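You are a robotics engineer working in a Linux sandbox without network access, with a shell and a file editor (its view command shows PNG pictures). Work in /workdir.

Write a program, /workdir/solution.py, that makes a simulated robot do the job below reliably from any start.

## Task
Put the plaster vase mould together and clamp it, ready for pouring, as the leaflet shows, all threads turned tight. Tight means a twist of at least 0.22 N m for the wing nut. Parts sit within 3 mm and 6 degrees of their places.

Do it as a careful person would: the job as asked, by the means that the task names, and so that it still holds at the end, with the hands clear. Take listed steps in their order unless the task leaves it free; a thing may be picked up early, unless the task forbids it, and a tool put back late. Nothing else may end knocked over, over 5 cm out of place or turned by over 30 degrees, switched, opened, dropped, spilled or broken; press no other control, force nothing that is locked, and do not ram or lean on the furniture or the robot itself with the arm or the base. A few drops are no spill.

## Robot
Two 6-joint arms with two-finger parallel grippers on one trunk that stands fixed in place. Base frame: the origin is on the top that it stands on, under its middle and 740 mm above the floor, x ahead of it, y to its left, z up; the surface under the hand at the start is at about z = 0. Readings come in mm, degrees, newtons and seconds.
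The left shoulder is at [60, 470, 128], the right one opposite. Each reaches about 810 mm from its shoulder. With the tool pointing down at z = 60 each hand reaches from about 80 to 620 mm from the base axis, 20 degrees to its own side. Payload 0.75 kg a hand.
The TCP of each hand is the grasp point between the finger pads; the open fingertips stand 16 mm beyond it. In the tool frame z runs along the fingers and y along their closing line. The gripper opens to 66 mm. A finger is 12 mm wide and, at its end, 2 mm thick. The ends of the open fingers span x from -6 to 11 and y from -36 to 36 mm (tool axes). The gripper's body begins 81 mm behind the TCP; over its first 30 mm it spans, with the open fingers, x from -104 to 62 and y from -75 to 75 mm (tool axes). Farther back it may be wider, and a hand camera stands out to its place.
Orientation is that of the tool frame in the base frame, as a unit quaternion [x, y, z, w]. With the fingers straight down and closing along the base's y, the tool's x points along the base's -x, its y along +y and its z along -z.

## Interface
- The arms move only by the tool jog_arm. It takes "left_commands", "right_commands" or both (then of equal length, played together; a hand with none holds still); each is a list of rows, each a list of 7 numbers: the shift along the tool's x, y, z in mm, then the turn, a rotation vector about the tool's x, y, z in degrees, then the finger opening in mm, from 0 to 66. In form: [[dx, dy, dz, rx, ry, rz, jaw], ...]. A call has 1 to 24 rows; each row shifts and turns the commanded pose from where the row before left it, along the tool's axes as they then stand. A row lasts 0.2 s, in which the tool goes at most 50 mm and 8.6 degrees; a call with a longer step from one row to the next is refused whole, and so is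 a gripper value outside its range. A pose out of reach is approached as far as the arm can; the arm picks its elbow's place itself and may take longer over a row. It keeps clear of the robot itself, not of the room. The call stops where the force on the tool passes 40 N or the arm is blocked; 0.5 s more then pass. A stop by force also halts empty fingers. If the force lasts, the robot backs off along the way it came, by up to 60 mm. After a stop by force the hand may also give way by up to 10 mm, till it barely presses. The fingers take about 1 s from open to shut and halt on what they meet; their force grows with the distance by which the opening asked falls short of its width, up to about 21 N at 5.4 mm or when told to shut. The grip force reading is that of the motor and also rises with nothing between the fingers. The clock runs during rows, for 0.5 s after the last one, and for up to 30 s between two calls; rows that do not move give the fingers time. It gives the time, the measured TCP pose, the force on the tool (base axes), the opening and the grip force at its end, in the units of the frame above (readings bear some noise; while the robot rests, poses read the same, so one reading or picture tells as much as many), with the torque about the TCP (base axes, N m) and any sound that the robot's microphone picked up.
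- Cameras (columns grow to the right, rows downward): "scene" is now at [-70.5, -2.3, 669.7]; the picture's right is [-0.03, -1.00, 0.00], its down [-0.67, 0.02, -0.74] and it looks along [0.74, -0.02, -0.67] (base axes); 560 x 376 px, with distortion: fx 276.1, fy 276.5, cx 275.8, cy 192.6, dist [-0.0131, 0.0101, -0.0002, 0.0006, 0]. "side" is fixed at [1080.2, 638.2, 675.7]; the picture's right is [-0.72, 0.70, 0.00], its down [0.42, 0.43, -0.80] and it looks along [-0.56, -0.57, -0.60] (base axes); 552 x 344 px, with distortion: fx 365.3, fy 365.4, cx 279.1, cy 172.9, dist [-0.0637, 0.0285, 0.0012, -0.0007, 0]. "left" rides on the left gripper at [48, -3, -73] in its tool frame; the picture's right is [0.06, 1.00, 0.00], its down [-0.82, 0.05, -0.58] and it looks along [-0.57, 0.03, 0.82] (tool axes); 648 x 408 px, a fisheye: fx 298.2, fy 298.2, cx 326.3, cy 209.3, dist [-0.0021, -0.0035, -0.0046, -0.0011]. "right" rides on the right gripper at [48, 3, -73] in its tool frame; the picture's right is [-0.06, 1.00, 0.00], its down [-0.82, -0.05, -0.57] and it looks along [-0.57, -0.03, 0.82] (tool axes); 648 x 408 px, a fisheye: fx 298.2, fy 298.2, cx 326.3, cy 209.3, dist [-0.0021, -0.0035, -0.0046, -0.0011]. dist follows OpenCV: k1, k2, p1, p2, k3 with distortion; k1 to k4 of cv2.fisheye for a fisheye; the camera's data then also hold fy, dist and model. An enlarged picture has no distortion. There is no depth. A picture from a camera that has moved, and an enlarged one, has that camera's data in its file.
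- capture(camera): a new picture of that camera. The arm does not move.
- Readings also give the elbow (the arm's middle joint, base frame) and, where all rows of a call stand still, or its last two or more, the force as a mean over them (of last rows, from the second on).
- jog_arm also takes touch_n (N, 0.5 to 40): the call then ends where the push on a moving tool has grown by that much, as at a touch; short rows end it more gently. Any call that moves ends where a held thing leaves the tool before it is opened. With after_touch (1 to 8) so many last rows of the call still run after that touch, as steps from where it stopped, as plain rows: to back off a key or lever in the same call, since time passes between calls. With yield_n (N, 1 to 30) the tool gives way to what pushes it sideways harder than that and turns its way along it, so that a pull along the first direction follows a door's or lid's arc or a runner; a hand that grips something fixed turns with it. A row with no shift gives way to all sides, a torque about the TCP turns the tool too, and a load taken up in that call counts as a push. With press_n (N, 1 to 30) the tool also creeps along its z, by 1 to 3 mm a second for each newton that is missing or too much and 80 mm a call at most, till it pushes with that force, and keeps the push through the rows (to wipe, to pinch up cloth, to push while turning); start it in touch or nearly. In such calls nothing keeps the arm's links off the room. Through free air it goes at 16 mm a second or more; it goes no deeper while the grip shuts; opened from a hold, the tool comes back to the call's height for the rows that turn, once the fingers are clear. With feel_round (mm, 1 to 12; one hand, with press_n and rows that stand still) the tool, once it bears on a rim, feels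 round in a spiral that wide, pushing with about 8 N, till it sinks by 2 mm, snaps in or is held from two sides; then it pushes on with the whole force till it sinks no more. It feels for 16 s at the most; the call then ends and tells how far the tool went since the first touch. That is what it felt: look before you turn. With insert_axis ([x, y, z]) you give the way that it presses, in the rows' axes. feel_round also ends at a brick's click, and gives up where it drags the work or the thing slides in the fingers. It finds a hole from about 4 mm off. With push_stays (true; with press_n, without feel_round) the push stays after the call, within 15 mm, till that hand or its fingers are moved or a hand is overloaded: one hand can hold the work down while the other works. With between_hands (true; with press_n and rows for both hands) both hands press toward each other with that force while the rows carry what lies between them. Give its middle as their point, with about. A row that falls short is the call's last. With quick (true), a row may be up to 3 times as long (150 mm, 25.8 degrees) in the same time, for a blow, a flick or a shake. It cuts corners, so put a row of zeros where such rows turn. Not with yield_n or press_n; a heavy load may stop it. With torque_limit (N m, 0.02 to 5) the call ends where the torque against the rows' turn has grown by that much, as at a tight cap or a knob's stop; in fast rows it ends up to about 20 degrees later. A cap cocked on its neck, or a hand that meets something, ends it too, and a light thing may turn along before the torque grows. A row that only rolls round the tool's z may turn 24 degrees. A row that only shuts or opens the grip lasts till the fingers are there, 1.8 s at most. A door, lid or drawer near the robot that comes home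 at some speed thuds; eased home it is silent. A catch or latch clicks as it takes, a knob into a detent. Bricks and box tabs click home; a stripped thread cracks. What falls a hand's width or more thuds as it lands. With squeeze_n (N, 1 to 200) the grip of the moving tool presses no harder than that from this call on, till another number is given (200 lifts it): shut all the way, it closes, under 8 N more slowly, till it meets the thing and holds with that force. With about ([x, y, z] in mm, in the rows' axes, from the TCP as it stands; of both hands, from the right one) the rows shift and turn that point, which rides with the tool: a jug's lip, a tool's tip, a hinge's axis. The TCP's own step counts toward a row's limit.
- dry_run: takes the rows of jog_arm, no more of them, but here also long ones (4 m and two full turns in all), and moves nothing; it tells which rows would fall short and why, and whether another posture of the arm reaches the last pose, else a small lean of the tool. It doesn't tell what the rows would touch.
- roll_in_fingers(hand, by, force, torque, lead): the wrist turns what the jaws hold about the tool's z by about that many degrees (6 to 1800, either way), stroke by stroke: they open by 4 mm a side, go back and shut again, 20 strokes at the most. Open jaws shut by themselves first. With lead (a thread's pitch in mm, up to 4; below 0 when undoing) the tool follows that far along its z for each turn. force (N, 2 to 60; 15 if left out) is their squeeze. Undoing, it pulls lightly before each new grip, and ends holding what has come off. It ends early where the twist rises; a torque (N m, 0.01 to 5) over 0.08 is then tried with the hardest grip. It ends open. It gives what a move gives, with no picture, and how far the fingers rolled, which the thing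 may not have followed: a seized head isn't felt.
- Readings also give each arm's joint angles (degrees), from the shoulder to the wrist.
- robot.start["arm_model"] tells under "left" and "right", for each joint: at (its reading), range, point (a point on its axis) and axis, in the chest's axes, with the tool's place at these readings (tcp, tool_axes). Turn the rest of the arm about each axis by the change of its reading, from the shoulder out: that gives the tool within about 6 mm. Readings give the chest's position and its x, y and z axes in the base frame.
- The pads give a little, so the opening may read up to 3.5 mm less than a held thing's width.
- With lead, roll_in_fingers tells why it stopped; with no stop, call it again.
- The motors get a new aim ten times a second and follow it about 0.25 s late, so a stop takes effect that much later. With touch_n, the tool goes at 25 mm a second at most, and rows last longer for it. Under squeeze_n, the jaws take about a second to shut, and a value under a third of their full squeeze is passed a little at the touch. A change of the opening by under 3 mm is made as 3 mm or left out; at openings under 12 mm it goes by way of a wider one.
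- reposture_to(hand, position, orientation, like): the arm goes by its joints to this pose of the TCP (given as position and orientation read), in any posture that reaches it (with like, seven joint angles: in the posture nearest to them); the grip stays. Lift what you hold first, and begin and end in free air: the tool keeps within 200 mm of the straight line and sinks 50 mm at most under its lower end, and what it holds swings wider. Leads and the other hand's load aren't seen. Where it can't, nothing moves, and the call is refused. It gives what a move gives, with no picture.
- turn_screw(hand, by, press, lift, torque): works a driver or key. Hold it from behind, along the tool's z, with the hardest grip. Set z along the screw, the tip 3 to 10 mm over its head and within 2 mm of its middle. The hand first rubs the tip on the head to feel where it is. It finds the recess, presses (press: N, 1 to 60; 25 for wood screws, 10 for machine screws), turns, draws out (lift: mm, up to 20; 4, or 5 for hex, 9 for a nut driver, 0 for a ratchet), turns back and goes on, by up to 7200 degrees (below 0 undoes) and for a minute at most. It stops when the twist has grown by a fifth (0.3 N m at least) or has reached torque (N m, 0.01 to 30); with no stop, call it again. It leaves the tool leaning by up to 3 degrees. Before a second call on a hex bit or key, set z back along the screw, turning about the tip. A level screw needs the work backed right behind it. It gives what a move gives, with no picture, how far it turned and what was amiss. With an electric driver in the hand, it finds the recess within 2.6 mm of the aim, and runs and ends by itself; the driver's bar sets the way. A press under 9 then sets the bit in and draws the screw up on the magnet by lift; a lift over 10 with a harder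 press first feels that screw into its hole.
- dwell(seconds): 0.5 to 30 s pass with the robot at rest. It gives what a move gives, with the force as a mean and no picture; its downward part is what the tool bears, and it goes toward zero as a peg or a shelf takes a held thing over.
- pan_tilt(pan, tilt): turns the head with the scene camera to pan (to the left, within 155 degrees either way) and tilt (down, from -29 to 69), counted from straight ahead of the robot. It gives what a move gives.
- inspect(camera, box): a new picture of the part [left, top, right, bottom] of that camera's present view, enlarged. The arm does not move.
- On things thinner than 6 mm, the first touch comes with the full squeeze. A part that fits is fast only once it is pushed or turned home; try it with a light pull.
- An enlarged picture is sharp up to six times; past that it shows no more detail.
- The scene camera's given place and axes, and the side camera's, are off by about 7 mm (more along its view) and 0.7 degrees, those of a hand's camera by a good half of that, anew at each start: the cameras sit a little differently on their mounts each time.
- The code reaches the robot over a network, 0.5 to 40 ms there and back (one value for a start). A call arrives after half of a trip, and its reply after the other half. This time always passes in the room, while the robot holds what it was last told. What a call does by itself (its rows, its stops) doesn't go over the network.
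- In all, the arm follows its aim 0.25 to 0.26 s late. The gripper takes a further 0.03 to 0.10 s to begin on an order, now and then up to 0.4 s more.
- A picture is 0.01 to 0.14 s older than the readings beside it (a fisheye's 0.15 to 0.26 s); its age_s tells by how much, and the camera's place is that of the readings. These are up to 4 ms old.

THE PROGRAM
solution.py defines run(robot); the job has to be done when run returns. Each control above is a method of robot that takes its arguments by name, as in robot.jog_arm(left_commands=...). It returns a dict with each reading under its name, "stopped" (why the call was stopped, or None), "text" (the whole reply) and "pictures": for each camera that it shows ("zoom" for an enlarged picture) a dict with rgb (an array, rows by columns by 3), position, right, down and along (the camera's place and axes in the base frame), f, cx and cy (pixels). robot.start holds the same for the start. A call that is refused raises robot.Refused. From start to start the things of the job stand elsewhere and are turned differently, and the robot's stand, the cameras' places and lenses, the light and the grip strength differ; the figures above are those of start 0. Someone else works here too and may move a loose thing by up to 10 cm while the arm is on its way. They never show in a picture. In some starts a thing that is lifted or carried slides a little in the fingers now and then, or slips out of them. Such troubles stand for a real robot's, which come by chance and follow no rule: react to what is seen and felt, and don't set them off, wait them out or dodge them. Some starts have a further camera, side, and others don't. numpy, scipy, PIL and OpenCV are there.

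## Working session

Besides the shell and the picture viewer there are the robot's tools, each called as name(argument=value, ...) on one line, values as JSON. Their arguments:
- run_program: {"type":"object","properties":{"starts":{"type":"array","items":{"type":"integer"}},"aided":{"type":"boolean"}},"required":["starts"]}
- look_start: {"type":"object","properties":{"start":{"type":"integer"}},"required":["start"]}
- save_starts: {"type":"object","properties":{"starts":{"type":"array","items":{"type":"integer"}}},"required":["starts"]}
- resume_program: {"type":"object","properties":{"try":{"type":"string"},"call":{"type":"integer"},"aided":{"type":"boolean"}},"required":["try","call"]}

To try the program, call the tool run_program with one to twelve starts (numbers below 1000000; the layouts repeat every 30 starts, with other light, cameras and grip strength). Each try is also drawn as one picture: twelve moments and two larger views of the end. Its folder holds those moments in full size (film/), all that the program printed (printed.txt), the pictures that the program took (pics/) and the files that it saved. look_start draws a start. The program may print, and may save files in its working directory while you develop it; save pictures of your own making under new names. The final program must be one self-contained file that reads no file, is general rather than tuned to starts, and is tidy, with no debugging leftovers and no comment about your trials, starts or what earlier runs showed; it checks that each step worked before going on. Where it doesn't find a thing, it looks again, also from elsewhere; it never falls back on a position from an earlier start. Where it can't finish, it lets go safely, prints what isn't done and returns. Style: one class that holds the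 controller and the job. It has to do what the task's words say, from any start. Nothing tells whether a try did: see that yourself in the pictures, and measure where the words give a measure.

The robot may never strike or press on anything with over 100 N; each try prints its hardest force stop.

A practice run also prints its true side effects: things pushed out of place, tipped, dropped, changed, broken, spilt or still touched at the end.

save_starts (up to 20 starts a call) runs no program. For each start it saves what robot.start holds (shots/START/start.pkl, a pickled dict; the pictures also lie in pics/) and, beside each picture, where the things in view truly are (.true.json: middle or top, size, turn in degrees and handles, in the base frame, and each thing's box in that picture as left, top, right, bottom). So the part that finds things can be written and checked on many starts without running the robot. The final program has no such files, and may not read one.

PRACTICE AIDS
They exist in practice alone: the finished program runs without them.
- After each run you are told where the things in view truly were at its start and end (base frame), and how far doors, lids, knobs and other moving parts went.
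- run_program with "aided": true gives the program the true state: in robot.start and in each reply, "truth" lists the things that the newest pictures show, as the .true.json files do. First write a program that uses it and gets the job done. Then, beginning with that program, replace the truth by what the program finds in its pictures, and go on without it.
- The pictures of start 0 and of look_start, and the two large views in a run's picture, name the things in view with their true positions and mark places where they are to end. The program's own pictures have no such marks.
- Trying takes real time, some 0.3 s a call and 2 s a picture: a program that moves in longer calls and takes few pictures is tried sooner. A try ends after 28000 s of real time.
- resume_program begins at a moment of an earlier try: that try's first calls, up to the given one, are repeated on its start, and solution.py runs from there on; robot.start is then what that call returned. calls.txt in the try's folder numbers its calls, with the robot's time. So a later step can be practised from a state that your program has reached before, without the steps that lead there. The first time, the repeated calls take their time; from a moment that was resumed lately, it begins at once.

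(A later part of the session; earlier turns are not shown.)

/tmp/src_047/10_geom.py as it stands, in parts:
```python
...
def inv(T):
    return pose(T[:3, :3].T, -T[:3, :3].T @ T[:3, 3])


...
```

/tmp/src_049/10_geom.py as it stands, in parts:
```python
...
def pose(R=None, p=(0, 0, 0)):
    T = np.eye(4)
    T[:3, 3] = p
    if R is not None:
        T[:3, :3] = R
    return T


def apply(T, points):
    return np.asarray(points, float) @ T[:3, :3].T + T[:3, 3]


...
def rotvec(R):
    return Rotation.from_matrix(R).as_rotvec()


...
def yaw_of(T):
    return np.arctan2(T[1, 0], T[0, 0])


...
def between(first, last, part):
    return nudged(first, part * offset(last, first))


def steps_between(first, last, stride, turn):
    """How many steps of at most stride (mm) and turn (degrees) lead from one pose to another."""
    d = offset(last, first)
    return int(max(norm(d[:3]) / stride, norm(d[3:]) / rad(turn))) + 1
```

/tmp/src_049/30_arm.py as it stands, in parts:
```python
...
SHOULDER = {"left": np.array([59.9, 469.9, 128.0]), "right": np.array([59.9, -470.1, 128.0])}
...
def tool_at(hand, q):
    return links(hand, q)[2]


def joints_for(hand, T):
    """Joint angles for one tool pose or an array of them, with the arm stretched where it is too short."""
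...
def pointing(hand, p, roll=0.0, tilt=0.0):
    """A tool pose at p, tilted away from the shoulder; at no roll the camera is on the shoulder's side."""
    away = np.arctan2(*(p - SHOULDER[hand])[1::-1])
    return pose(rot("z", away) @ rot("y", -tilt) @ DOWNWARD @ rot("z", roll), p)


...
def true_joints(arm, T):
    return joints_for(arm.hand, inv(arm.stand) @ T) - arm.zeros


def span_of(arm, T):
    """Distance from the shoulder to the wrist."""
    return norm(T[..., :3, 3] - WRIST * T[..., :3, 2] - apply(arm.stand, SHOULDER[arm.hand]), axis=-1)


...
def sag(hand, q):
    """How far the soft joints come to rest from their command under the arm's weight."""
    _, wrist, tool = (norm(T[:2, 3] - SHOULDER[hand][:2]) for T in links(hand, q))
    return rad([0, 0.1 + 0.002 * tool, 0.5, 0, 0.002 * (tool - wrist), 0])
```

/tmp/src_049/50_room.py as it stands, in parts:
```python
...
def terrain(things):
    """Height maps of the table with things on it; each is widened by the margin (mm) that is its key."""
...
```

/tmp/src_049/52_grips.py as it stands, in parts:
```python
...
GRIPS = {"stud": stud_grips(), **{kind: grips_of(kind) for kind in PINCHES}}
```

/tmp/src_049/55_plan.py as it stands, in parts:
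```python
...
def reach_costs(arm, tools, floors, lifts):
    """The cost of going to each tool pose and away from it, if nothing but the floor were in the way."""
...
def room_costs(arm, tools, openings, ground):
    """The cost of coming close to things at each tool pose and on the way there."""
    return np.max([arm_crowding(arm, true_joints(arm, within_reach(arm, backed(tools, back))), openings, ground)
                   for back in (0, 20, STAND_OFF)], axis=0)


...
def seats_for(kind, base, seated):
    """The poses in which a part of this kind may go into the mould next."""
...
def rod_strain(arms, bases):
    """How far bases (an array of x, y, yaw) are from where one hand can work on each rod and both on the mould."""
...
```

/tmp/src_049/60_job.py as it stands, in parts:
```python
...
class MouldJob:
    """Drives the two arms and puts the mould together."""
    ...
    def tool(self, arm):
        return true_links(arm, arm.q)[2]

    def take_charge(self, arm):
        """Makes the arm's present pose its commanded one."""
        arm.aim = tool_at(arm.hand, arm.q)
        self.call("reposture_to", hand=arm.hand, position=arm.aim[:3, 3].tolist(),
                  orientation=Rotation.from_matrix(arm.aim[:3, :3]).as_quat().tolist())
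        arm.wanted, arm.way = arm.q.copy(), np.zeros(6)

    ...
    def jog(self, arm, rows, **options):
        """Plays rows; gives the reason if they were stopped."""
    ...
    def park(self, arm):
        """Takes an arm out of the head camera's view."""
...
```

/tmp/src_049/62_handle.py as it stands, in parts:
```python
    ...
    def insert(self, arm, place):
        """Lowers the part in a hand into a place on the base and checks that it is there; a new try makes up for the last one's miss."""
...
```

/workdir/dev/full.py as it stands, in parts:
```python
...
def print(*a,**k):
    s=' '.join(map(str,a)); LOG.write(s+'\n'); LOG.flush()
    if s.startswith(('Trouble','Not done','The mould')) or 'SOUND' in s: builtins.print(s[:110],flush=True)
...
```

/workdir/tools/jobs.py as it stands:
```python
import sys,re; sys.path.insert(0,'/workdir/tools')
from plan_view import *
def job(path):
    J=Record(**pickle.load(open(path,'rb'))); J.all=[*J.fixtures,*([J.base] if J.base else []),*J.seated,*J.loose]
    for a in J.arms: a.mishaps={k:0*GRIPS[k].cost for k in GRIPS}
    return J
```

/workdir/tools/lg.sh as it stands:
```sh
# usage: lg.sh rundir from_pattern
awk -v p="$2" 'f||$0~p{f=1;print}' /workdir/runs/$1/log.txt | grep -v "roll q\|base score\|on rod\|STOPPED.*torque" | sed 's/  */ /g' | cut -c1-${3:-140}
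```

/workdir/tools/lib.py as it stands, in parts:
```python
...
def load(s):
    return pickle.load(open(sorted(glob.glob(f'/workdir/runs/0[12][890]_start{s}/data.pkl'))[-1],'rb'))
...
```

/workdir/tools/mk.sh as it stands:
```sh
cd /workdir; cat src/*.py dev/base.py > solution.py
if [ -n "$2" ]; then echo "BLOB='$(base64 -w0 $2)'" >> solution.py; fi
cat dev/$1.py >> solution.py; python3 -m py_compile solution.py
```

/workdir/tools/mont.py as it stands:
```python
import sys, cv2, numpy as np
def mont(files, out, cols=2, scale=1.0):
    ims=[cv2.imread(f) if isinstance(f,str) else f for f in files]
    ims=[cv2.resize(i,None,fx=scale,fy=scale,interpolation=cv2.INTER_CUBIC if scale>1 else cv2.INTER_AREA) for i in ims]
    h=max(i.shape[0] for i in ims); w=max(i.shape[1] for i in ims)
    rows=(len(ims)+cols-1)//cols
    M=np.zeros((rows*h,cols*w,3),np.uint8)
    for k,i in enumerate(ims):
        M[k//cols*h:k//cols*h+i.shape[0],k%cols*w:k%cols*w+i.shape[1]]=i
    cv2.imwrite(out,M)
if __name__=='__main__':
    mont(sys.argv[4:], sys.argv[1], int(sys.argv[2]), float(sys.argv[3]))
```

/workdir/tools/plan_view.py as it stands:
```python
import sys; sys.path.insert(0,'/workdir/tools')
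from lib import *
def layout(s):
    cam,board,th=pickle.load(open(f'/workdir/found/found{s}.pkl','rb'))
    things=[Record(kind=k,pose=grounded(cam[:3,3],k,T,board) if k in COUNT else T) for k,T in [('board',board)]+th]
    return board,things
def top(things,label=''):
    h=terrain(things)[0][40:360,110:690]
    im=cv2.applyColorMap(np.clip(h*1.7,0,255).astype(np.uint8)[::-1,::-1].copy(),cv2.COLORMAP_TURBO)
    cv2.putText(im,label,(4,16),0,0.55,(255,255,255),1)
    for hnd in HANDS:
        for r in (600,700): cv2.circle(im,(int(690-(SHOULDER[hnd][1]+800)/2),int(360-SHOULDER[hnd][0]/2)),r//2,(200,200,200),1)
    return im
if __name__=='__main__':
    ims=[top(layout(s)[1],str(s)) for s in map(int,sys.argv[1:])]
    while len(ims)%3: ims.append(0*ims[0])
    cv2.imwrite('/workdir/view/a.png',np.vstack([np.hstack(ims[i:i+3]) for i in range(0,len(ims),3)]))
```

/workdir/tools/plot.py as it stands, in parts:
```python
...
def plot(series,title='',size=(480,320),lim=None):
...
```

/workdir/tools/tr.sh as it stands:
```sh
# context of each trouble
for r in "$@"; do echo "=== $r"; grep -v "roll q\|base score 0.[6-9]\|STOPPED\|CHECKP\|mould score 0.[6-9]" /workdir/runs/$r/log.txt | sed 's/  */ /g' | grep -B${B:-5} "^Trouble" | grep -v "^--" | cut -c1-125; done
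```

```bash
cd /workdir; B=5 sh tools/tr.sh 049_start41;  sh tools/lg.sh 049_start59 "fit_part nut" 135 | grep "plan\|^\[\|Trou\|CHECK" | head -16; for s in 62 34 36 41 59 54; do echo == $s; grep " pull \|new.*ba(\|calibrate l" runs/049_start$s/log.txt | sed 's/np.float64//; s/  */ /g; s/ fu(.*//' | head -14 | tr '\n' ';'; echo; done
```

```text
=== 049_start41
[12] calibrate left
[64] calibrate right
[108] draw_base
 pull 1 [-160. 0. 0.] ('left', np.float64(2.9), 29)
 closed 13.3 21.2
Trouble: the left arm was stopped: stopped in row 8 (left hand): the held thing left the tool; the commanded pose is now the 
[151] calibrate left
[203] calibrate right
[246] draw_base
 pull 1 [-160. 0. 0.] ('left', np.float64(2.6), 30)
 closed 13.3 21.1
Trouble: the left arm was stopped: stopped in row 18 (left hand): the held thing left the tool; the commanded pose is now the
 closed 13.4 21.2
 new ba(440,10,56/0)
[435] draw_base
 pull 1 [-58. 15.5 0. ] ('left', np.float64(1.4), 15)
 closed 13.3 20.9
Trouble: the left arm was stopped: stopped in row 11 (left hand): the held thing left the tool; the commanded pose is now the
[1215] fit_part nut
 plan nut left cost 19.7 n3 lean 39/35 s12 w12 at [19. 8. 21.] from [424. 488.] t91 r16 to [546. -16. 16.] t27 4.4s
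 plan nut left cost 19.7 n3 lean 39/35 s12 w12 at [19. 8. 21.] from [424. 488.] t91 r16 to [546. -16. 16.] t27 4.3s
 v100 nut score 0.82 share 0.93 moved [ 0.8 1.6 0.5 -0.3 1.8 0.2]
 closed 5.4 20.4
Trouble: the left arm was stopped: stopped in row 3 (left hand): the held thing left the tool; the commanded pose is now the 
 settle 7 calls, left [-1.5 0.5 -0.5]
 v115 nut score 0.85 share 0.91 moved [ -1. 1.1 -2.4 -1.1 -0.1 -84.2]
 on rod, left 3.7
 settle 7 calls, left [-0.6 1. -5.2]
 v116 base score 0.09 share 0.12 moved [-0.1 -0.6 -0. 0. -0. 0. ]
Trouble: the mould isn't where it was.
[910] fit_part nut
 plan nut left cost 9.8 n1 lean 12/0 s12 w17 at [-2. 0. 18.] from [319. 65.] t0 r0 to [417. 74. 146.] t0 0.8s
 plan nut left cost 13.2 n2 lean 38/35 s0 w12 at [-19. 8. 21.] from [427. 186.] t91 r-1 to [517. 243. 16.] t27 1.7s
 plan nut left cost 9.8 n1 lean 12/0 s12 w17 at [-2. 0. 18.] from [319. 65.] t0 r0 to [417. 74. 146.] t0 0.9s
 plan nut left cost 2.8 n1 lean 11/1 s0 w17 at [-1. -0. 16.] from [321. 64.] t12 r-0 to [417. 74. 146.] t0 0.0s
[978] tighten nut
CHECKPOINT 9 call 738
[1138] fit_part nut
 plan nut None 7.8s
Trouble: no nut is within reach.
CHECKPOINT 10 call 748
[1138] fit_part nut
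 plan nut None 8.0s
Trouble: no nut is within reach.
CHECKPOINT 11 call 756
[1138] fit_part nut
== 62
 new ba(429,-80,90/0);[12] calibrate left; pull 1 [-28.3 28.3 0. ] ('right', (1.9), 15); new ba(424,-50,100/0); pull 1 [-20. 34.6 0. ] ('left', (1.5), 15); new ba(418,-12,110/0); pull -1 [-38.6 -10.4 0. ] ('right', (1.1), 15); new ba(402,-31,97/0);
== 34
 new ba(422,-18,27/0);[12] calibrate left; pull -1 [ -0. -60. 0.] ('right', (0.8), 0); new ba(397,-58,48/0); pull 1 [-60. 103.9 0. ] ('right', (2.5), 30); new ba(379,28,86/0);
== 36
 new ba(544,-188,86/0);[12] calibrate left; pull 1 [-138.6 80. 0. ] ('right', (1.9), 15); new ba(454,-91,132/0); pull 1 [-25.9 96.6 0. ] ('right', (2.2), 30); new ba(429,-20,116/0); pull -1 [-58. -15.5 0. ] ('right', (1.2), 15); new ba(404,-49,95/0); pull 1 [-28.3 28.3 0. ] ('left', (1.3), 15); new ba(398,-14,111/0); pull -1 [-19.3 -5.2 0. ] ('right', (1.0), 0); new ba(391,-25,104/0);
== 41
 new ba(602,31,90/1);[12] calibrate left; pull 1 [-160. 0. 0.] ('left', (2.9), 29); new ba(596,36,94/2);[151] calibrate left; pull 1 [-160. 0. 0.] ('left', (2.6), 30); new ba(532,55,104/0) nu(423,489,-133/91);[287] calibrate left; pull -1 [-154.5 -41.4 0. ] ('left', (3.3), 45); new ba(440,10,56/0); pull 1 [-58. 15.5 0. ] ('left', (1.4), 15); new ba(423,25,70/0); pull 1 [-40. 0. 0.] ('left', (0.9), 0); new ba(403,43,86/0);
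== 59
 new ba(417,-85,154/0);[12] calibrate left; pull 1 [ 70. 121.2 0. ] ('left', (1.4), 15); new ba(437,6,105/0); pull -1 [-17.3 -10. 0. ] ('right', (2.1), 30); new ba(428,-4,98/0);
== 54
 new ba(400,-222,97/0);[12] calibrate left; pull 1 [-41.4 154.5 0. ] ('right', (1.2), 15); new ba(365,-68,110/0); pull 1 [30. 52. 0.] ('left', (1.0), 0); new ba(365,-17,92/0);
```

```bash
cd /workdir; cd runs/049_start54; python3 ../../tools/mont.py ../../view/a.png 4 0.6 v044.jpg v045.jpg v046.jpg v048.jpg v050.jpg v052.jpg v064.jpg v065.jpg; cd ../..; sh tools/lg.sh 049_start54 "v65 hoop" 135 | grep -v "CHECK" | head -32;  sh tools/lg.sh 049_start34 "fit_part hoop" 135 | grep -v "CHECK" | head -14; grep "mould score" runs/049_start54/log.txt | sed -n '14,24p'
```

```text
 v65 hoop score 0.24 share 0.04 moved [ 0.2 0.6 -0.7 1.1 -0.4 0.7]
 v65 hoop score 0.28 share 0.12 moved [ 0.6 0.1 -0.6 0.5 0.5 -0.8]
 v65 hoop score 0.55 share 0.04 moved [-1. 0.1 0.6 -0.8 -0.3 -0. ]
 misfit 0.73 [-1.8 0.1 0.3 -0.6 0.4 -0.3]
Trouble: the hoop doesn't sit right.
 v67 mould score 0.70 share 0.61 moved [-2.3 0.3 -0. -0. -0. 0.2]
[754] fit_part hoop
 plan hoop right cost 1.8 n1 lean 15/15 s0 w12 at [ 0. 62. 19.] from [369. -19.] t0 r-0 to [368. -17. 72.] t0 0.2s
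 plan hoop right cost 1.8 n1 lean 15/15 s0 w12 at [ 0. 62. 19.] from [369. -19.] t0 r-0 to [368. -17. 72.] t0 0.2s
 v68 hoop score 0.81 share 0.53 moved [-2.3 -0.3 -0.3 0.2 0.1 0.2]
 closed 13.2 31.6
 v69 hoop score 0.59 share 0.27 moved [-0.4 0.2 1.2 -1.5 0.8 -0.1]
 plan hoop right cost 1.3 n1 lean 15/16 s0 w12 at [-1. 62. 17.] from [366. -19.] t2 r-2 to [368. -17. 72.] t0 0.0s
 v70 hoop score 0.64 share 0.31 moved [0.1 0.6 1.1 1.2 0.7 0.3]
 settle 4 calls, left [ 0. 0.1 -1.1]
 v71 hoop score 0.59 share 0.18 moved [-1.3 -0.3 0.4 -0.7 0.9 0.3]
 v71 hoop score 0.68 share 0.18 moved [ 0.6 -0. 0.1 0.1 -0.1 -0. ]
 v71 hoop score 0.71 share 0.18 moved [ 1.3 0.2 1.6 -0.2 -0.1 0.4]
 misfit 2.67 [ 1.4 2.5 -5.2 9.3 -1.1 1.1]
 v72 hoop score 0.53 share 0.33 moved [-0.5 0.9 0.8 0.3 -0.5 0.7]
 v72 hoop score 0.62 share 0.31 moved [ 2. -0.9 -0.1 -0.1 -0.7 -0.5]
 settle 3 calls, left [-0.1 0.5 0.5]
 v73 hoop score 0.37 share 0.25 moved [0.4 0.3 0.7 0.5 0.6 0.2]
 v73 hoop score 0.46 share 0.20 moved [-0.3 1.8 -0.5 -0.6 1.2 1.5]
 v73 hoop score 0.70 share 0.30 moved [ 0.9 1.4 1.9 -4.1 0.4 -0.1]
 misfit 26.22 [ 10.7 8.2 52.4 -31.3 0.9 1.3]
 v74 hoop score 0.75 share 0.29 moved [ 2.2 -0.8 -1. 1.9 1.7 -1.1]
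Trouble: the hoop has turned in the fingers.
 v75 mould score 0.71 share 0.64 moved [-2.1 0.4 -0. 0. -0. 0.1]
 v75 hoop score 0.30 share 0.48 moved [-47.9 -0.6 -0.6 -1.1 2.2 46.1]
 MISSING ['hoop']
[840] look_around
[455] fit_part hoop
 plan hoop left cost 2.0 n1 lean 15/15 s0 w12 at [ 0. -62. 19.] from [459. 221.] t0 r0 to [379. 28. 72.] t0 0.3s
 plan hoop left cost 2.0 n1 lean 15/15 s0 w12 at [ 0. -62. 19.] from [459. 221.] t0 r0 to [379. 28. 72.] t0 0.2s
 v43 hoop score 0.88 share 0.92 moved [ 1.1 -0.3 0.1 0.1 0.1 -0.5]
 closed 13.2 26.5
 v44 hoop score 0.70 share 0.31 moved [ 0.5 0.8 -0.7 0.1 0.1 -0. ]
 plan hoop left cost 1.3 n1 lean 15/15 s0 w12 at [ 0. -61. 20.] from [460. 223.] t1 r0 to [379. 28. 72.] t0 0.0s
 v45 hoop score 0.60 share 0.31 moved [-0.3 -0.1 0.7 -0.1 1. -0.1]
 settle 3 calls, left [-0. 0.6 -0.8]
 v46 hoop score 0.77 share 0.17 moved [ 2.1 -0.2 -1.1 -0.4 -1.7 -0.2]
 misfit 2.76 [ 1. -2.6 -5.5 -9.5 -0.6 0.4]
 v47 hoop score 0.54 share 0.32 moved [-0.2 -0.6 0.7 -0.1 -0.6 -0.5]
 v47 hoop score 0.62 share 0.32 moved [ 1.2 -0.1 0. 0.3 -0.7 0. ]
 settle 3 calls, left [-0.4 0.2 0. ]
```

View /workdir/view/a.png

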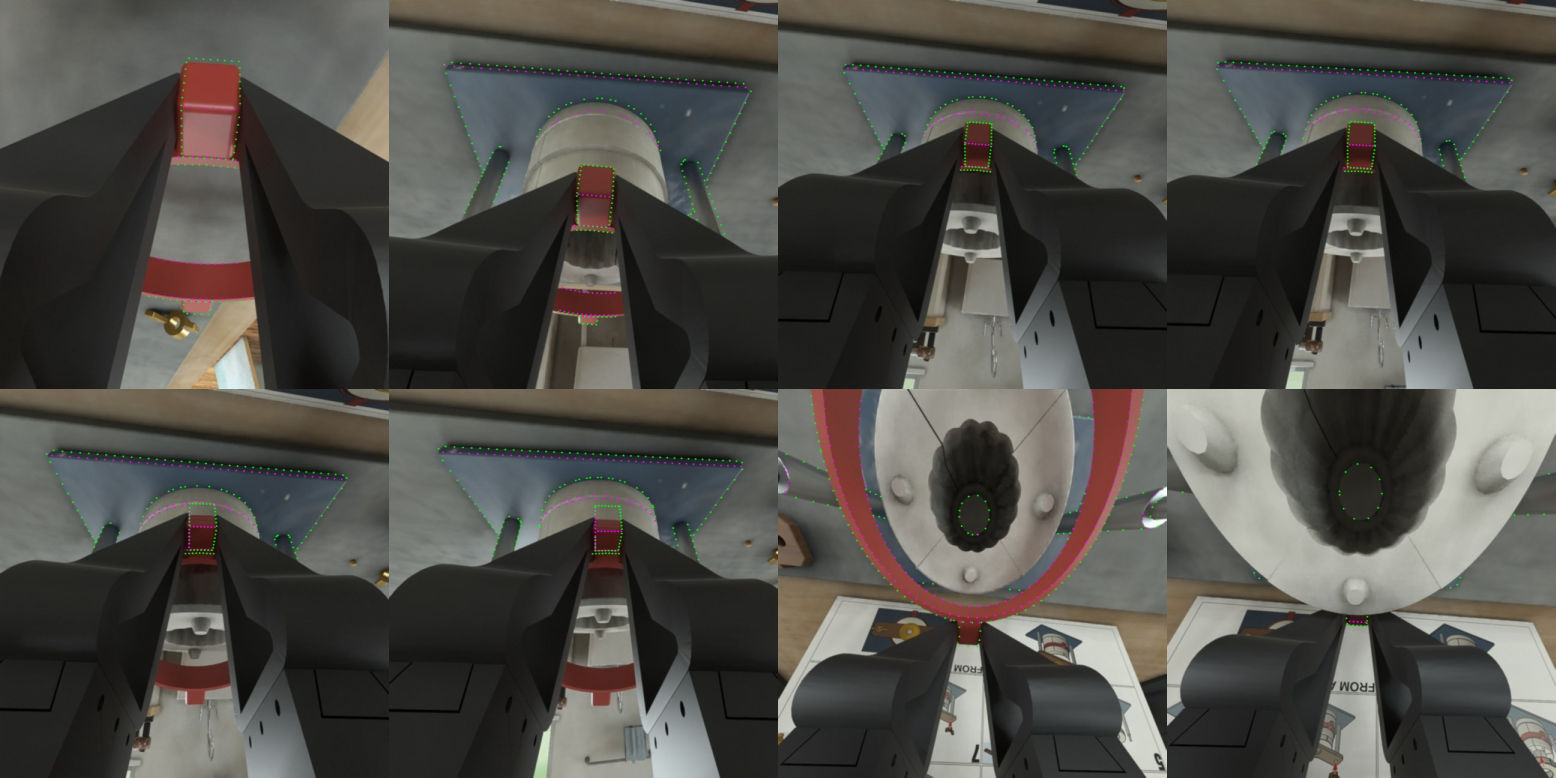

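```bash
cd /workdir; grep -n "v66\|v65" runs/049_start54/log.txt | cut -c1-120; sh tools/lg.sh 049_start41 "v113 " 150 | head -22; cd runs; python3 ../tools/mont.py ../view/a.png 4 0.6 049_start54/v066.jpg 049_start41/v115.jpg 049_start41/v116.jpg 049_start41/v100.jpg; cd ..; cat > /tmp/a.py <<'E'
import sys; sys.path.insert(0,'/workdir/tools')
from jobs import *
J=job('runs/049_start59/cp_9.pkl')
goals=seats_for('nut',J.base.pose,J.seated); G=GRIPS['nut']
print(rod_strain(J.arms,np.array([[*J.base.pose[:2,3],yaw_of(J.base.pose)]])))
g=terrain(J.all)
for a in J.arms:
    tools=np.array(goals.poses)[:,None]@G.tool[G.seats]
    print(a.hand,apply(a.stand,SHOULDER[a.hand]),goals.poses[0][:3,3],span_of(a,tools).min(),reach_costs(a,tools,np.zeros(4),np.full(4,19)).min(),room_costs(a,tools[0],G.opening[G.seats],g))
J=job('runs/049_start41/cp_%d.pkl'%max(int(f.split('_')[-1][:-4]) for f in glob.glob('runs/049_start41/cp_*.pkl')))
for n in (113,114,115,116):
    d=pickle.load(open(f'runs/049_start41/v{n:03d}.pkl','rb'))
    for a in J.arms: print(n,a.hand,np.degrees(true_joints(a,d['tool'])),d['tool'][:3,3],span_of(a,d['tool']))
E
python3 /tmp/a.py
```

```text
195:   v65 hoop score 0.24 share 0.04 moved [ 0.2  0.6 -0.7  1.1 -0.4  0.7]
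196:   v65 hoop score 0.28 share 0.12 moved [ 0.6  0.1 -0.6  0.5  0.5 -0.8]
197:   v65 hoop score 0.55 share 0.04 moved [-1.   0.1  0.6 -0.8 -0.3 -0. ]
198:   v65 base score 0.87 share 0.05 moved [ 0.9  0.6 -0.2  0.1 -0.2  0.1]
200:   v66 base score 0.87 share 0.35 moved [ 0.7  1.3 -0.   0.6 -0.1  0.1]
 v113 nut score 0.73 share 0.92 moved [-0.4 0.8 -0.4 -0.4 0.2 -9.1]
 settle 7 calls, left [-1.5 1.2 -1. ]
 v114 nut score 0.85 share 0.92 moved [ -1. 1.3 -1.5 -1.3 0.2 -43.3]
 settle 7 calls, left [-1.5 0.5 -0.5]
 v115 nut score 0.85 share 0.91 moved [ -1. 1.1 -2.4 -1.1 -0.1 -84.2]
 settle 7 calls, left [-0.6 1. -5.2]
Trouble: the mould isn't where it was.
CHECKPOINT 10 call 1001
 v117 mould score 0.22 share 0.49 moved [-0.2 0.1 -0. -0. 0. 0.6]
 v117 mould score 0.69 share 0.50 moved [5.6 0.4 0. 0. 0. 3. ]
 v117 mould score 0.69 share 0.50 moved [2.6 1.1 0. 0. 0. 3. ]
 v117 mould score 0.69 share 0.50 moved [3.3 1.3 0. 0. 0. 3. ]
 v117 mould score 0.70 share 0.50 moved [ 3.3 1.3 0. 0. -0. -5. ]
 v117 mould score 0.63 share 0.49 moved [ 5.4 0.3 0. 0. 0. -4.7]
 v117 mould score 0.57 share 0.49 moved [ 2.6 -3.7 -0. 0. -0. -3.9]
 v117 funnel score 0.33 share 0.70 moved [ 8.4 5.6 -1. 0.7 0.3 -4.6]
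 new fu(388,389,-0/5)
[1616] tighten nut
 v118 nut score 0.83 share 0.93 moved [ -1.1 1. -1.7 -0.3 0.2 -64. ]
 settle 7 calls, left [ 0.9 0.8 -0.4]
 v119 nut score 0.84 share 0.92 moved [-1. 1.1 -0.4 0.1 0.5 78.2]
CHECKPOINT 11 call 1033
(array([1.18]), array([1.69]))
left [ 63.91 475.13 128.41] [439.31 -80.74 146.2 ] 709.7846349862256 inf [0.  0.3]
right [  61.   -460.69  128.86] [439.31 -80.74 146.2 ] 584.531665046771 2.2242481755243393 [inf inf]
113 left [-59.6   57.19  11.44  -1.04 114.68  41.63] [369.08 -67.31 171.7 ] 666.0881814016828
113 right [ 52.88  30.63  56.3    2.    92.17 151.28] [369.08 -67.31 171.7 ] 559.1902950905225
114 left [-59.3   57.33  11.44  -0.88 113.4    3.23] [369.84 -61.13 166.3 ] 655.8394598110931
114 right [ 53.66  32.3   54.49   0.9   92.61 113.26] [369.84 -61.13 166.3 ] 562.7996622393774
115 left [-59.56  57.6   11.44  -0.7  113.     3.26] [368.42 -63.04 163.21] 655.1453915432929
115 right [ 53.74  31.53  56.38   0.7   91.39 113.54] [368.42 -63.04 163.21] 559.0249177980392
116 left [-59.98  57.72  11.44  -3.9  111.71   0.4 ] [356.75 -72.88 161.59] 653.4182169458321
116 right [ 54.07  30.57  58.37   0.9   93.56 112.57] [356.75 -72.88 161.59] 554.8875464533129
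```

View /workdir/view/a.png

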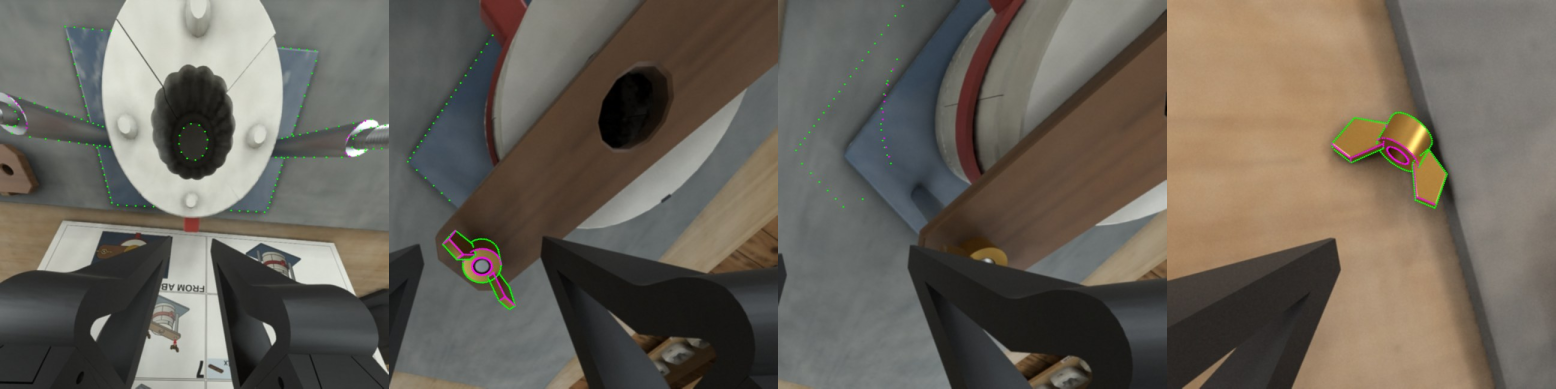

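```bash
cd /workdir; awk '/v115 nut/{f=1} f{print} /Trouble/{if(f)exit}' runs/049_start41/log.txt | sed 's/  */ /g' | cut -c1-110; for r in runs/04[79]_start*; do echo $r $(grep -c "settle [3-5]" $r/log.txt) $(grep -c "settle 6" $r/log.txt) "|" $(grep "settle 7" $r/log.txt | sed 's/.*left//; s/  */ /g' | tr '\n' ' '); done
```

```text
 v115 nut score 0.85 share 0.91 moved [ -1. 1.1 -2.4 -1.1 -0.1 -84.2]
 on rod, left 3.7
 settle 7 calls, left [-0.6 1. -5.2]
 roll q -99 M 0.06 False
 roll q -71 M 0.07 False
 roll q -71 M 0.05 False
 STOPPED stopped in row 20 (right hand): the torque grew by the amount asked; the commanded pose is now the me
 roll q 94 M -0.04 True
 roll q 97 M 0.32 False
 roll q 101 M 0.30 False
 roll q 105 M 0.21 False
 roll q 109 M 0.26 False
 roll q 113 M 0.28 False
 roll q 117 M 0.30 False
 roll q 121 M 0.20 False
 roll q 125 M 0.20 False
 roll q -71 M 0.34 False
 STOPPED stopped in row 5 (right hand): the torque grew by the amount asked; the commanded pose is now the mea
 roll q -34 M -0.09 True
 roll q -31 M 0.10 False
 roll q -27 M 0.20 False
 roll q -23 M 0.35 False
 roll q -19 M 0.40 False
 roll q -16 M 0.59 False
 roll q -12 M 0.56 False
 roll q -8 M 0.54 False
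 roll q -4 M 0.54 False
 v116 base score 0.09 share 0.12 moved [-0.1 -0.6 -0. 0. -0. 0. ]
Trouble: the mould isn't where it was.
runs/047_start32 0 1 | [ 2.3 -1.3 0.1]
runs/047_start39 9 0 | [1.2 1.9 1.5] [-1.1 -1.3 0.4] [ 0.2 -0.3 -0.3] [0.1 0.2 4.2] [-2.8 -3.4 -0.8] [-1.8 -0.8 -0.7] [-0.4 0.9 1.9]
runs/047_start43 6 0 | [ 2.2 0.1 -0.3] [-0.1 -0.6 1.6] [-0.2 1.6 3. ] [-0.7 1.6 -7.6] [-0.7 1. -3.1] [ 0.2 2.5 -1. ] [1.8 2.5 4.9] [ 2.1 1.7 -0.1]
runs/047_start48 6 1 | [0.3 1.5 0.5] [-1.2 -0.1 -1.8] [ 2.1 2.4 -9.6] [ 0. 0.1 -6.4] [ 0.5 -3.5 0.6] [-0.4 -0.6 0.7] [-1.3 -0.4 1.9] [ 0.9 -2.7 4.2] [-1.1 0.9 -3.1] [ 3.5 -1. 2.6] [ 1.1 1. -0.3]
runs/049_start34 8 1 | [-0.7 -0.3 0.7] [ 1.5 -2.3 0.5] [-5.8 2.7 -5.5] [-0.4 -1.3 2. ] [1.4 0.2 1.4] [-1.4 0.7 2. ] [-0.9 0.7 -0.9]
runs/049_start36 2 3 | [-1.1 0.8 -0.4] [-1.1 -0. 1.5] [0.4 0.8 7.3] [-2.2 -1.5 -1. ] [ 0.9 1.5 -1.8] [ 0.6 1.2 -1.1] [-0.8 0.4 1.1] [-1.1 3. 1. ] [-1.9 -2.5 -0.4] [ 0.9 3.5 -2.7] [-0.1 0.1 0.3]
runs/049_start41 4 1 | [-1.2 2. -4.3] [-3. -2.9 -4. ] [-2.2 -2.1 -3.3] [-1.4 1.8 1.5] [ 2.6 -1.9 0.5] [-2.6 -2.2 -0.4] [0.3 0.1 2.7] [-1.5 1.2 -1. ] [-1.5 0.5 -0.5] [-0.6 1. -5.2] [ 0.9 0.8 -0.4]
runs/049_start54 11 0 | [-0.4 1.3 0.5] [1.8 1.2 4.1] [ 0.3 1. -0.1]
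runs/049_start59 3 0 | [ 2.6 -0.5 2.5] [0.8 1.5 2.3] [-0.2 1.5 -1.8] [-1.2 -1. -3.3] [-1.9 1.6 -5.2] [0.7 0.4 0.7] [1.2 0.8 2.5]
runs/049_start62 8 0 | [-2.2 -1.3 -2.7] [-0. -1.7 -0.8] [-1.8 1.6 -1.6] [ 2.4 -1. 2.7] [-1.2 2.1 1.7] [0.5 0.6 2.3] [-3.9 -2.8 -6. ] [-1. -2.2 0.3]
```

```bash
cd /workdir; cat > dev/t18.py <<'E'
def run(robot):
    job=MouldJob(robot); data=[]
    for arm in job.arms: job.take_charge(arm)
    def raw(arm,q):
        aim=tool_at(arm.hand,q); poses=[between(arm.aim,aim,p) for p in np.linspace(0,1,steps_between(arm.aim,aim,30,6)+1)]
        steps=[inv(a)@b for a,b in zip(poses,poses[1:])]; arm.aim=aim
        rows=[[*s[:3,3].tolist(),*np.degrees(rotvec(s[:3,:3])).tolist(),60.] for s in steps]+[[0,0,0,0,0,0,60.]]
        job.jog(arm,rows)
    for arm in job.arms: job.park(arm)
    for arm in job.arms:
        s=np.sign(SHOULDER[arm.hand][1])
        for p in ((400,s*70,200),(400,s*400,130)):
            q0=joints_for(arm.hand,pointing(arm.hand,np.array(p,float)))
            for q in np.linspace(arm.q,q0,8)[1:]: raw(arm,q)
            amp=rad([1,1.6,1.2,.8,.8,1.2]); rec=[]
            wave=np.r_[np.linspace(0,1,3),np.linspace(1,-1,15)[1:],np.linspace(-1,1,15)[1:],-1,1,-.5,.5]
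            for w in wave:
                raw(arm,q0+w*amp); rec.append((q0+w*amp,arm.q.copy()))
            data.append((arm.hand,p,np.array(rec)))
        for q in np.linspace(arm.q,joints_for(arm.hand,pointing(arm.hand,np.array([300,s*640,230.]))),8)[1:]: raw(arm,q)
    pickle.dump(data,open('hyst.pkl','wb'))
E
sh tools/mk.sh t18; cat tools/plot.py | head -30
```

```text
import cv2, numpy as np
COL=[(200,0,0),(0,0,220),(0,150,0),(0,140,220),(180,0,180),(90,90,90)]
def plot(series,title='',size=(480,320),lim=None):
    im=np.full((size[1],size[0],3),255,np.uint8)
    X=np.concatenate([np.asarray(s[0],float) for s in series]); Y=np.concatenate([np.asarray(s[1],float) for s in series])
    x0,x1,y0,y1=lim or (X.min(),X.max(),Y.min(),Y.max())
    f=lambda x,y:(int(30+(x-x0)/(x1-x0+1e-9)*(size[0]-40)),int(size[1]-20-(y-y0)/(y1-y0+1e-9)*(size[1]-40)))
    cv2.line(im,f(x0,0),f(x1,0),(200,200,200)); cv2.line(im,f(0,y0),f(0,y1),(200,200,200))
    for k,(x,y) in enumerate(series):
        P=[f(a,b) for a,b in zip(x,y)]
        for a,b in zip(P,P[1:]): cv2.line(im,a,b,COL[k%6],1,cv2.LINE_AA)
        for a in P: cv2.circle(im,a,2,COL[k%6],-1)
    cv2.putText(im,f'{title} x {x0:.2f}..{x1:.2f} y {y0:.2f}..{y1:.2f}',(5,14),0,.45,(0,0,0),1,cv2.LINE_AA)
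    return im
```

run_program(starts=[41,48,54], aided=true)

```text
start 41: the program ran to its end; ended at 193 s after 186 calls; force stops 0; side effects: none; picture: runs/050_start41/film.png
truly, at the start (base frame, mm): mould base middle [594.0, 38.0, 80.0], turned 90.0 degrees; plaster mould side middle [534.0, -170.0, 50.0], turned 173.0 degrees; plaster mould side middle [452.0, -325.0, 50.0], turned 19.0 degrees; plaster mould side middle [619.0, -261.0, 50.0], turned -177.0 degrees; plaster mould side middle [338.0, -288.0, 50.0], turned 120.0 degrees; mould hoop middle [532.0, 263.0, 20.0], turned 90.0 degrees; plaster mould collar middle [585.0, 415.0, 21.0], turned -45.0 degrees; wooden yoke middle [332.0, 332.0, 29.0], turned 90.0 degrees; slip funnel middle [454.0, 382.0, 40.0], turned 178.0 degrees; wing nut middle [412.0, 497.0, 9.0], turned -111.0 degrees; wing nut middle [327.0, 169.0, 20.0], turned 165.0 degrees; vase mould leaflet middle [170.0, 53.0, 133.0], turned 91.0 degrees; mould ware board middle [457.0, 62.0, 16.0], turned 90.0 degrees
truly, at the end (base frame, mm): mould base middle [594.0, 38.0, 80.0], turned 90.0 degrees; plaster mould side middle [534.0, -170.0, 50.0], turned 173.0 degrees; plaster mould side middle [452.0, -325.0, 50.0], turned 19.0 degrees; plaster mould side middle [619.0, -261.0, 50.0], turned -177.0 degrees; plaster mould side middle [338.0, -288.0, 50.0], turned 120.0 degrees; mould hoop middle [532.0, 263.0, 20.0], turned 90.0 degrees; plaster mould collar middle [585.0, 415.0, 21.0], turned -45.0 degrees; wooden yoke middle [332.0, 332.0, 29.0], turned 90.0 degrees; slip funnel middle [454.0, 382.0, 40.0], turned 178.0 degrees; wing nut middle [412.0, 497.0, 9.0], turned -111.0 degrees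; wing nut middle [327.0, 169.0, 20.0], turned 165.0 degrees

start 48: the program ran to its end; ended at 195 s after 186 calls; force stops 0; side effects: none; picture: runs/050_start48/film.png
truly, at the start (base frame, mm): mould base middle [424.0, -51.0, 81.0], turned 90.0 degrees; plaster mould side middle [501.0, -323.0, 50.0], turned 76.0 degrees; plaster mould side middle [344.0, -318.0, 50.0], turned -18.0 degrees; plaster mould side middle [460.0, -210.0, 50.0], turned -6.0 degrees; plaster mould side middle [585.0, -437.0, 50.0], turned -137.0 degrees; mould hoop middle [588.0, 107.0, 20.0], turned 12.0 degrees; plaster mould collar middle [540.0, 320.0, 21.0], turned 141.0 degrees; wooden yoke middle [331.0, 220.0, 29.0], turned 90.0 degrees; slip funnel middle [396.0, 332.0, 40.0], turned -175.0 degrees; wing nut middle [416.0, 97.0, 20.0], turned -96.0 degrees; wing nut middle [394.0, 179.0, 20.0], turned -170.0 degrees; vase mould leaflet middle [170.0, -30.0, 133.0], turned 90.0 degrees; mould ware board middle [454.0, -51.0, 16.0], turned 90.0 degrees
truly, at the end (base frame, mm): mould base middle [424.0, -51.0, 81.0], turned 90.0 degrees; plaster mould side middle [501.0, -323.0, 50.0], turned 76.0 degrees; plaster mould side middle [344.0, -318.0, 50.0], turned -18.0 degrees; plaster mould side middle [460.0, -210.0, 50.0], turned -6.0 degrees; plaster mould side middle [585.0, -437.0, 50.0], turned -137.0 degrees; mould hoop middle [588.0, 107.0, 20.0], turned 12.0 degrees; plaster mould collar middle [540.0, 320.0, 21.0], turned 141.0 degrees; wooden yoke middle [331.0, 220.0, 29.0], turned 90.0 degrees; slip funnel middle [396.0, 332.0, 40.0], turned -175.0 degrees; wing nut middle [416.0, 97.0, 20.0], turned -96.0 degrees; wing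 nut middle [394.0, 179.0, 20.0], turned -170.0 degrees

start 54: the program ran to its end; ended at 199 s after 186 calls; force stops 0; side effects: none; picture: runs/050_start54/film.png
truly, at the start (base frame, mm): mould base middle [398.0, -213.0, 81.0], turned 97.0 degrees; plaster mould side middle [541.0, -169.0, 50.0], turned -105.0 degrees; plaster mould side middle [611.0, -359.0, 50.0], turned -40.0 degrees; plaster mould side middle [441.0, -372.0, 50.0], turned 98.0 degrees; plaster mould side middle [614.0, -78.0, 50.0], turned 43.0 degrees; mould hoop middle [575.0, 226.0, 20.0], turned -169.0 degrees; plaster mould collar middle [530.0, 369.0, 21.0], turned -9.0 degrees; wooden yoke middle [327.0, 238.0, 29.0], turned 91.0 degrees; slip funnel middle [411.0, 314.0, 41.0], turned 91.0 degrees; wing nut middle [420.0, 217.0, 21.0], turned 159.0 degrees; wing nut middle [592.0, 40.0, 21.0], turned -149.0 degrees; vase mould leaflet middle [164.0, -36.0, 133.0], turned 89.0 degrees; mould ware board middle [457.0, -30.0, 16.0], turned 91.0 degrees
truly, at the end (base frame, mm): mould base middle [397.0, -216.0, 81.0], turned 95.0 degrees; plaster mould side middle [540.0, -169.0, 50.0], turned -105.0 degrees; plaster mould side middle [611.0, -360.0, 50.0], turned -40.0 degrees; plaster mould side middle [440.0, -372.0, 50.0], turned 98.0 degrees; plaster mould side middle [614.0, -79.0, 50.0], turned 43.0 degrees; mould hoop middle [575.0, 226.0, 20.0], turned -169.0 degrees; plaster mould collar middle [530.0, 369.0, 21.0], turned -9.0 degrees; wooden yoke middle [327.0, 238.0, 29.0], turned 91.0 degrees; slip funnel middle [411.0, 314.0, 41.0], turned 91.0 degrees; wing nut middle [423.0, 216.0, 20.0], turned 159.0 degrees; wing nut middle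 [594.0, 41.0, 20.0], turned -149.0 degrees
```

```bash
cd /workdir; cat > /tmp/a.py <<'E'
import sys; sys.path.insert(0,'/workdir/tools')
from lib import *; from plot import plot
rows=[]
for s in (41,48,54):
    D=pickle.load(open(f'runs/050_start{s}/hyst.pkl','rb')); ims=[]
    for j in range(6):
        ser=[]
        for hand,p,r in D:
            r=np.degrees(r); c0=r[0,0,j]; sg=np.degrees(sag(hand,rad(r[0,0])))[j]
            ser.append((r[:,0,j]-c0,r[:,1,j]-c0-sg))
        ims.append(plot(ser,f's{s} j{j}',(320,320),(-1.7,1.7,-1.7,1.7)))
    rows.append(np.hstack(ims))
    for hand,p,r in D:
        r=np.degrees(r); e=r[:,1]-r[:,0]-np.degrees(sag(hand,rad(r[0,0])))
        dn,up=e[13:17].mean(0),e[27:31].mean(0)
        print(s,hand,p,'band',(dn-up)/2,'mid',(dn+up)/2,'jump band',(e[31]-e[32])/2)
cv2.imwrite('view/a.png',np.vstack(rows))
E
python3 /tmp/a.py
```

```text
41 left (400, np.float64(70.0), 200) band [ 0.33  0.73 -0.09  0.1   0.24  0.07] mid [-0.03  0.17 -0.1   0.08  0.16  0.04] jump band [0.26 0.61 0.57 0.05 0.02 0.46]
41 left (400, np.float64(400.0), 130) band [0.3  0.57 0.37 0.04 0.12 0.08] mid [-0.01  0.06 -0.18  0.01  0.02  0.02] jump band [0.17 0.44 0.46 0.2  0.15 0.02]
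41 right (400, np.float64(-70.0), 200) band [ 0.26  0.84 -0.29  0.09  0.28  0.23] mid [-0.12  0.28 -0.35  0.09  0.1  -0.03] jump band [ 0.1   0.19  1.17  0.15 -0.5   0.25]
41 right (400, np.float64(-400.0), 130) band [0.22 0.53 0.44 0.13 0.05 0.13] mid [ 0.05 -0.07  0.14  0.   -0.1   0.17] jump band [ 0.23  0.54  0.42 -0.    0.34  0.38]
48 left (400, np.float64(70.0), 200) band [ 0.3   0.84 -0.29  0.11  0.32  0.44] mid [ 0.06  0.3  -0.37  0.01  0.23  0.08] jump band [ 0.1   0.82 -0.26  0.05  0.45  0.35]
48 left (400, np.float64(400.0), 130) band [0.17 0.57 0.34 0.09 0.09 0.19] mid [ 0.06  0.02 -0.02 -0.04  0.07 -0.09] jump band [ 0.03  0.51  0.36  0.25  0.14 -0.02]
48 right (400, np.float64(-70.0), 200) band [ 0.17  0.65 -0.07  0.09  0.01  0.32] mid [-0.03  0.61 -0.58 -0.04  0.33 -0.04] jump band [0.12 0.9  0.07 0.05 0.17 0.32]
48 right (400, np.float64(-400.0), 130) band [0.19 0.55 0.38 0.04 0.04 0.17] mid [ 0.02 -0.1   0.06 -0.09  0.08 -0.01] jump band [0.2  0.57 0.28 0.2  0.2  0.15]
54 left (400, np.float64(70.0), 200) band [ 0.33  0.65 -0.07  0.03  0.04  0.37] mid [-0.09  0.16  0.07  0.08  0.15  0.21] jump band [ 0.14  0.93 -0.14  0.1   0.27  0.34]
54 left (400, np.float64(400.0), 130) band [0.23 0.6  0.39 0.1  0.1  0.14] mid [ 0.07  0.14 -0.13 -0.02  0.03  0.28] jump band [ 0.37  0.36  0.72  0.05 -0.09  0.47]
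54 right (400, np.float64(-70.0), 200) band [ 0.32  0.83 -0.44  0.1   0.34  0.21] mid [-0.1   0.38 -0.49  0.05  0.27 -0.13] jump band [0.16 0.84 0.2  0.05 0.21 0.36]
54 right (400, np.float64(-400.0), 130) band [0.25 0.55 0.37 0.09 0.01 0.17] mid [-0.03  0.27 -0.19 -0.04  0.05 -0.03] jump band [ 0.33  0.55  0.47  0.1  -0.01  0.33]
```

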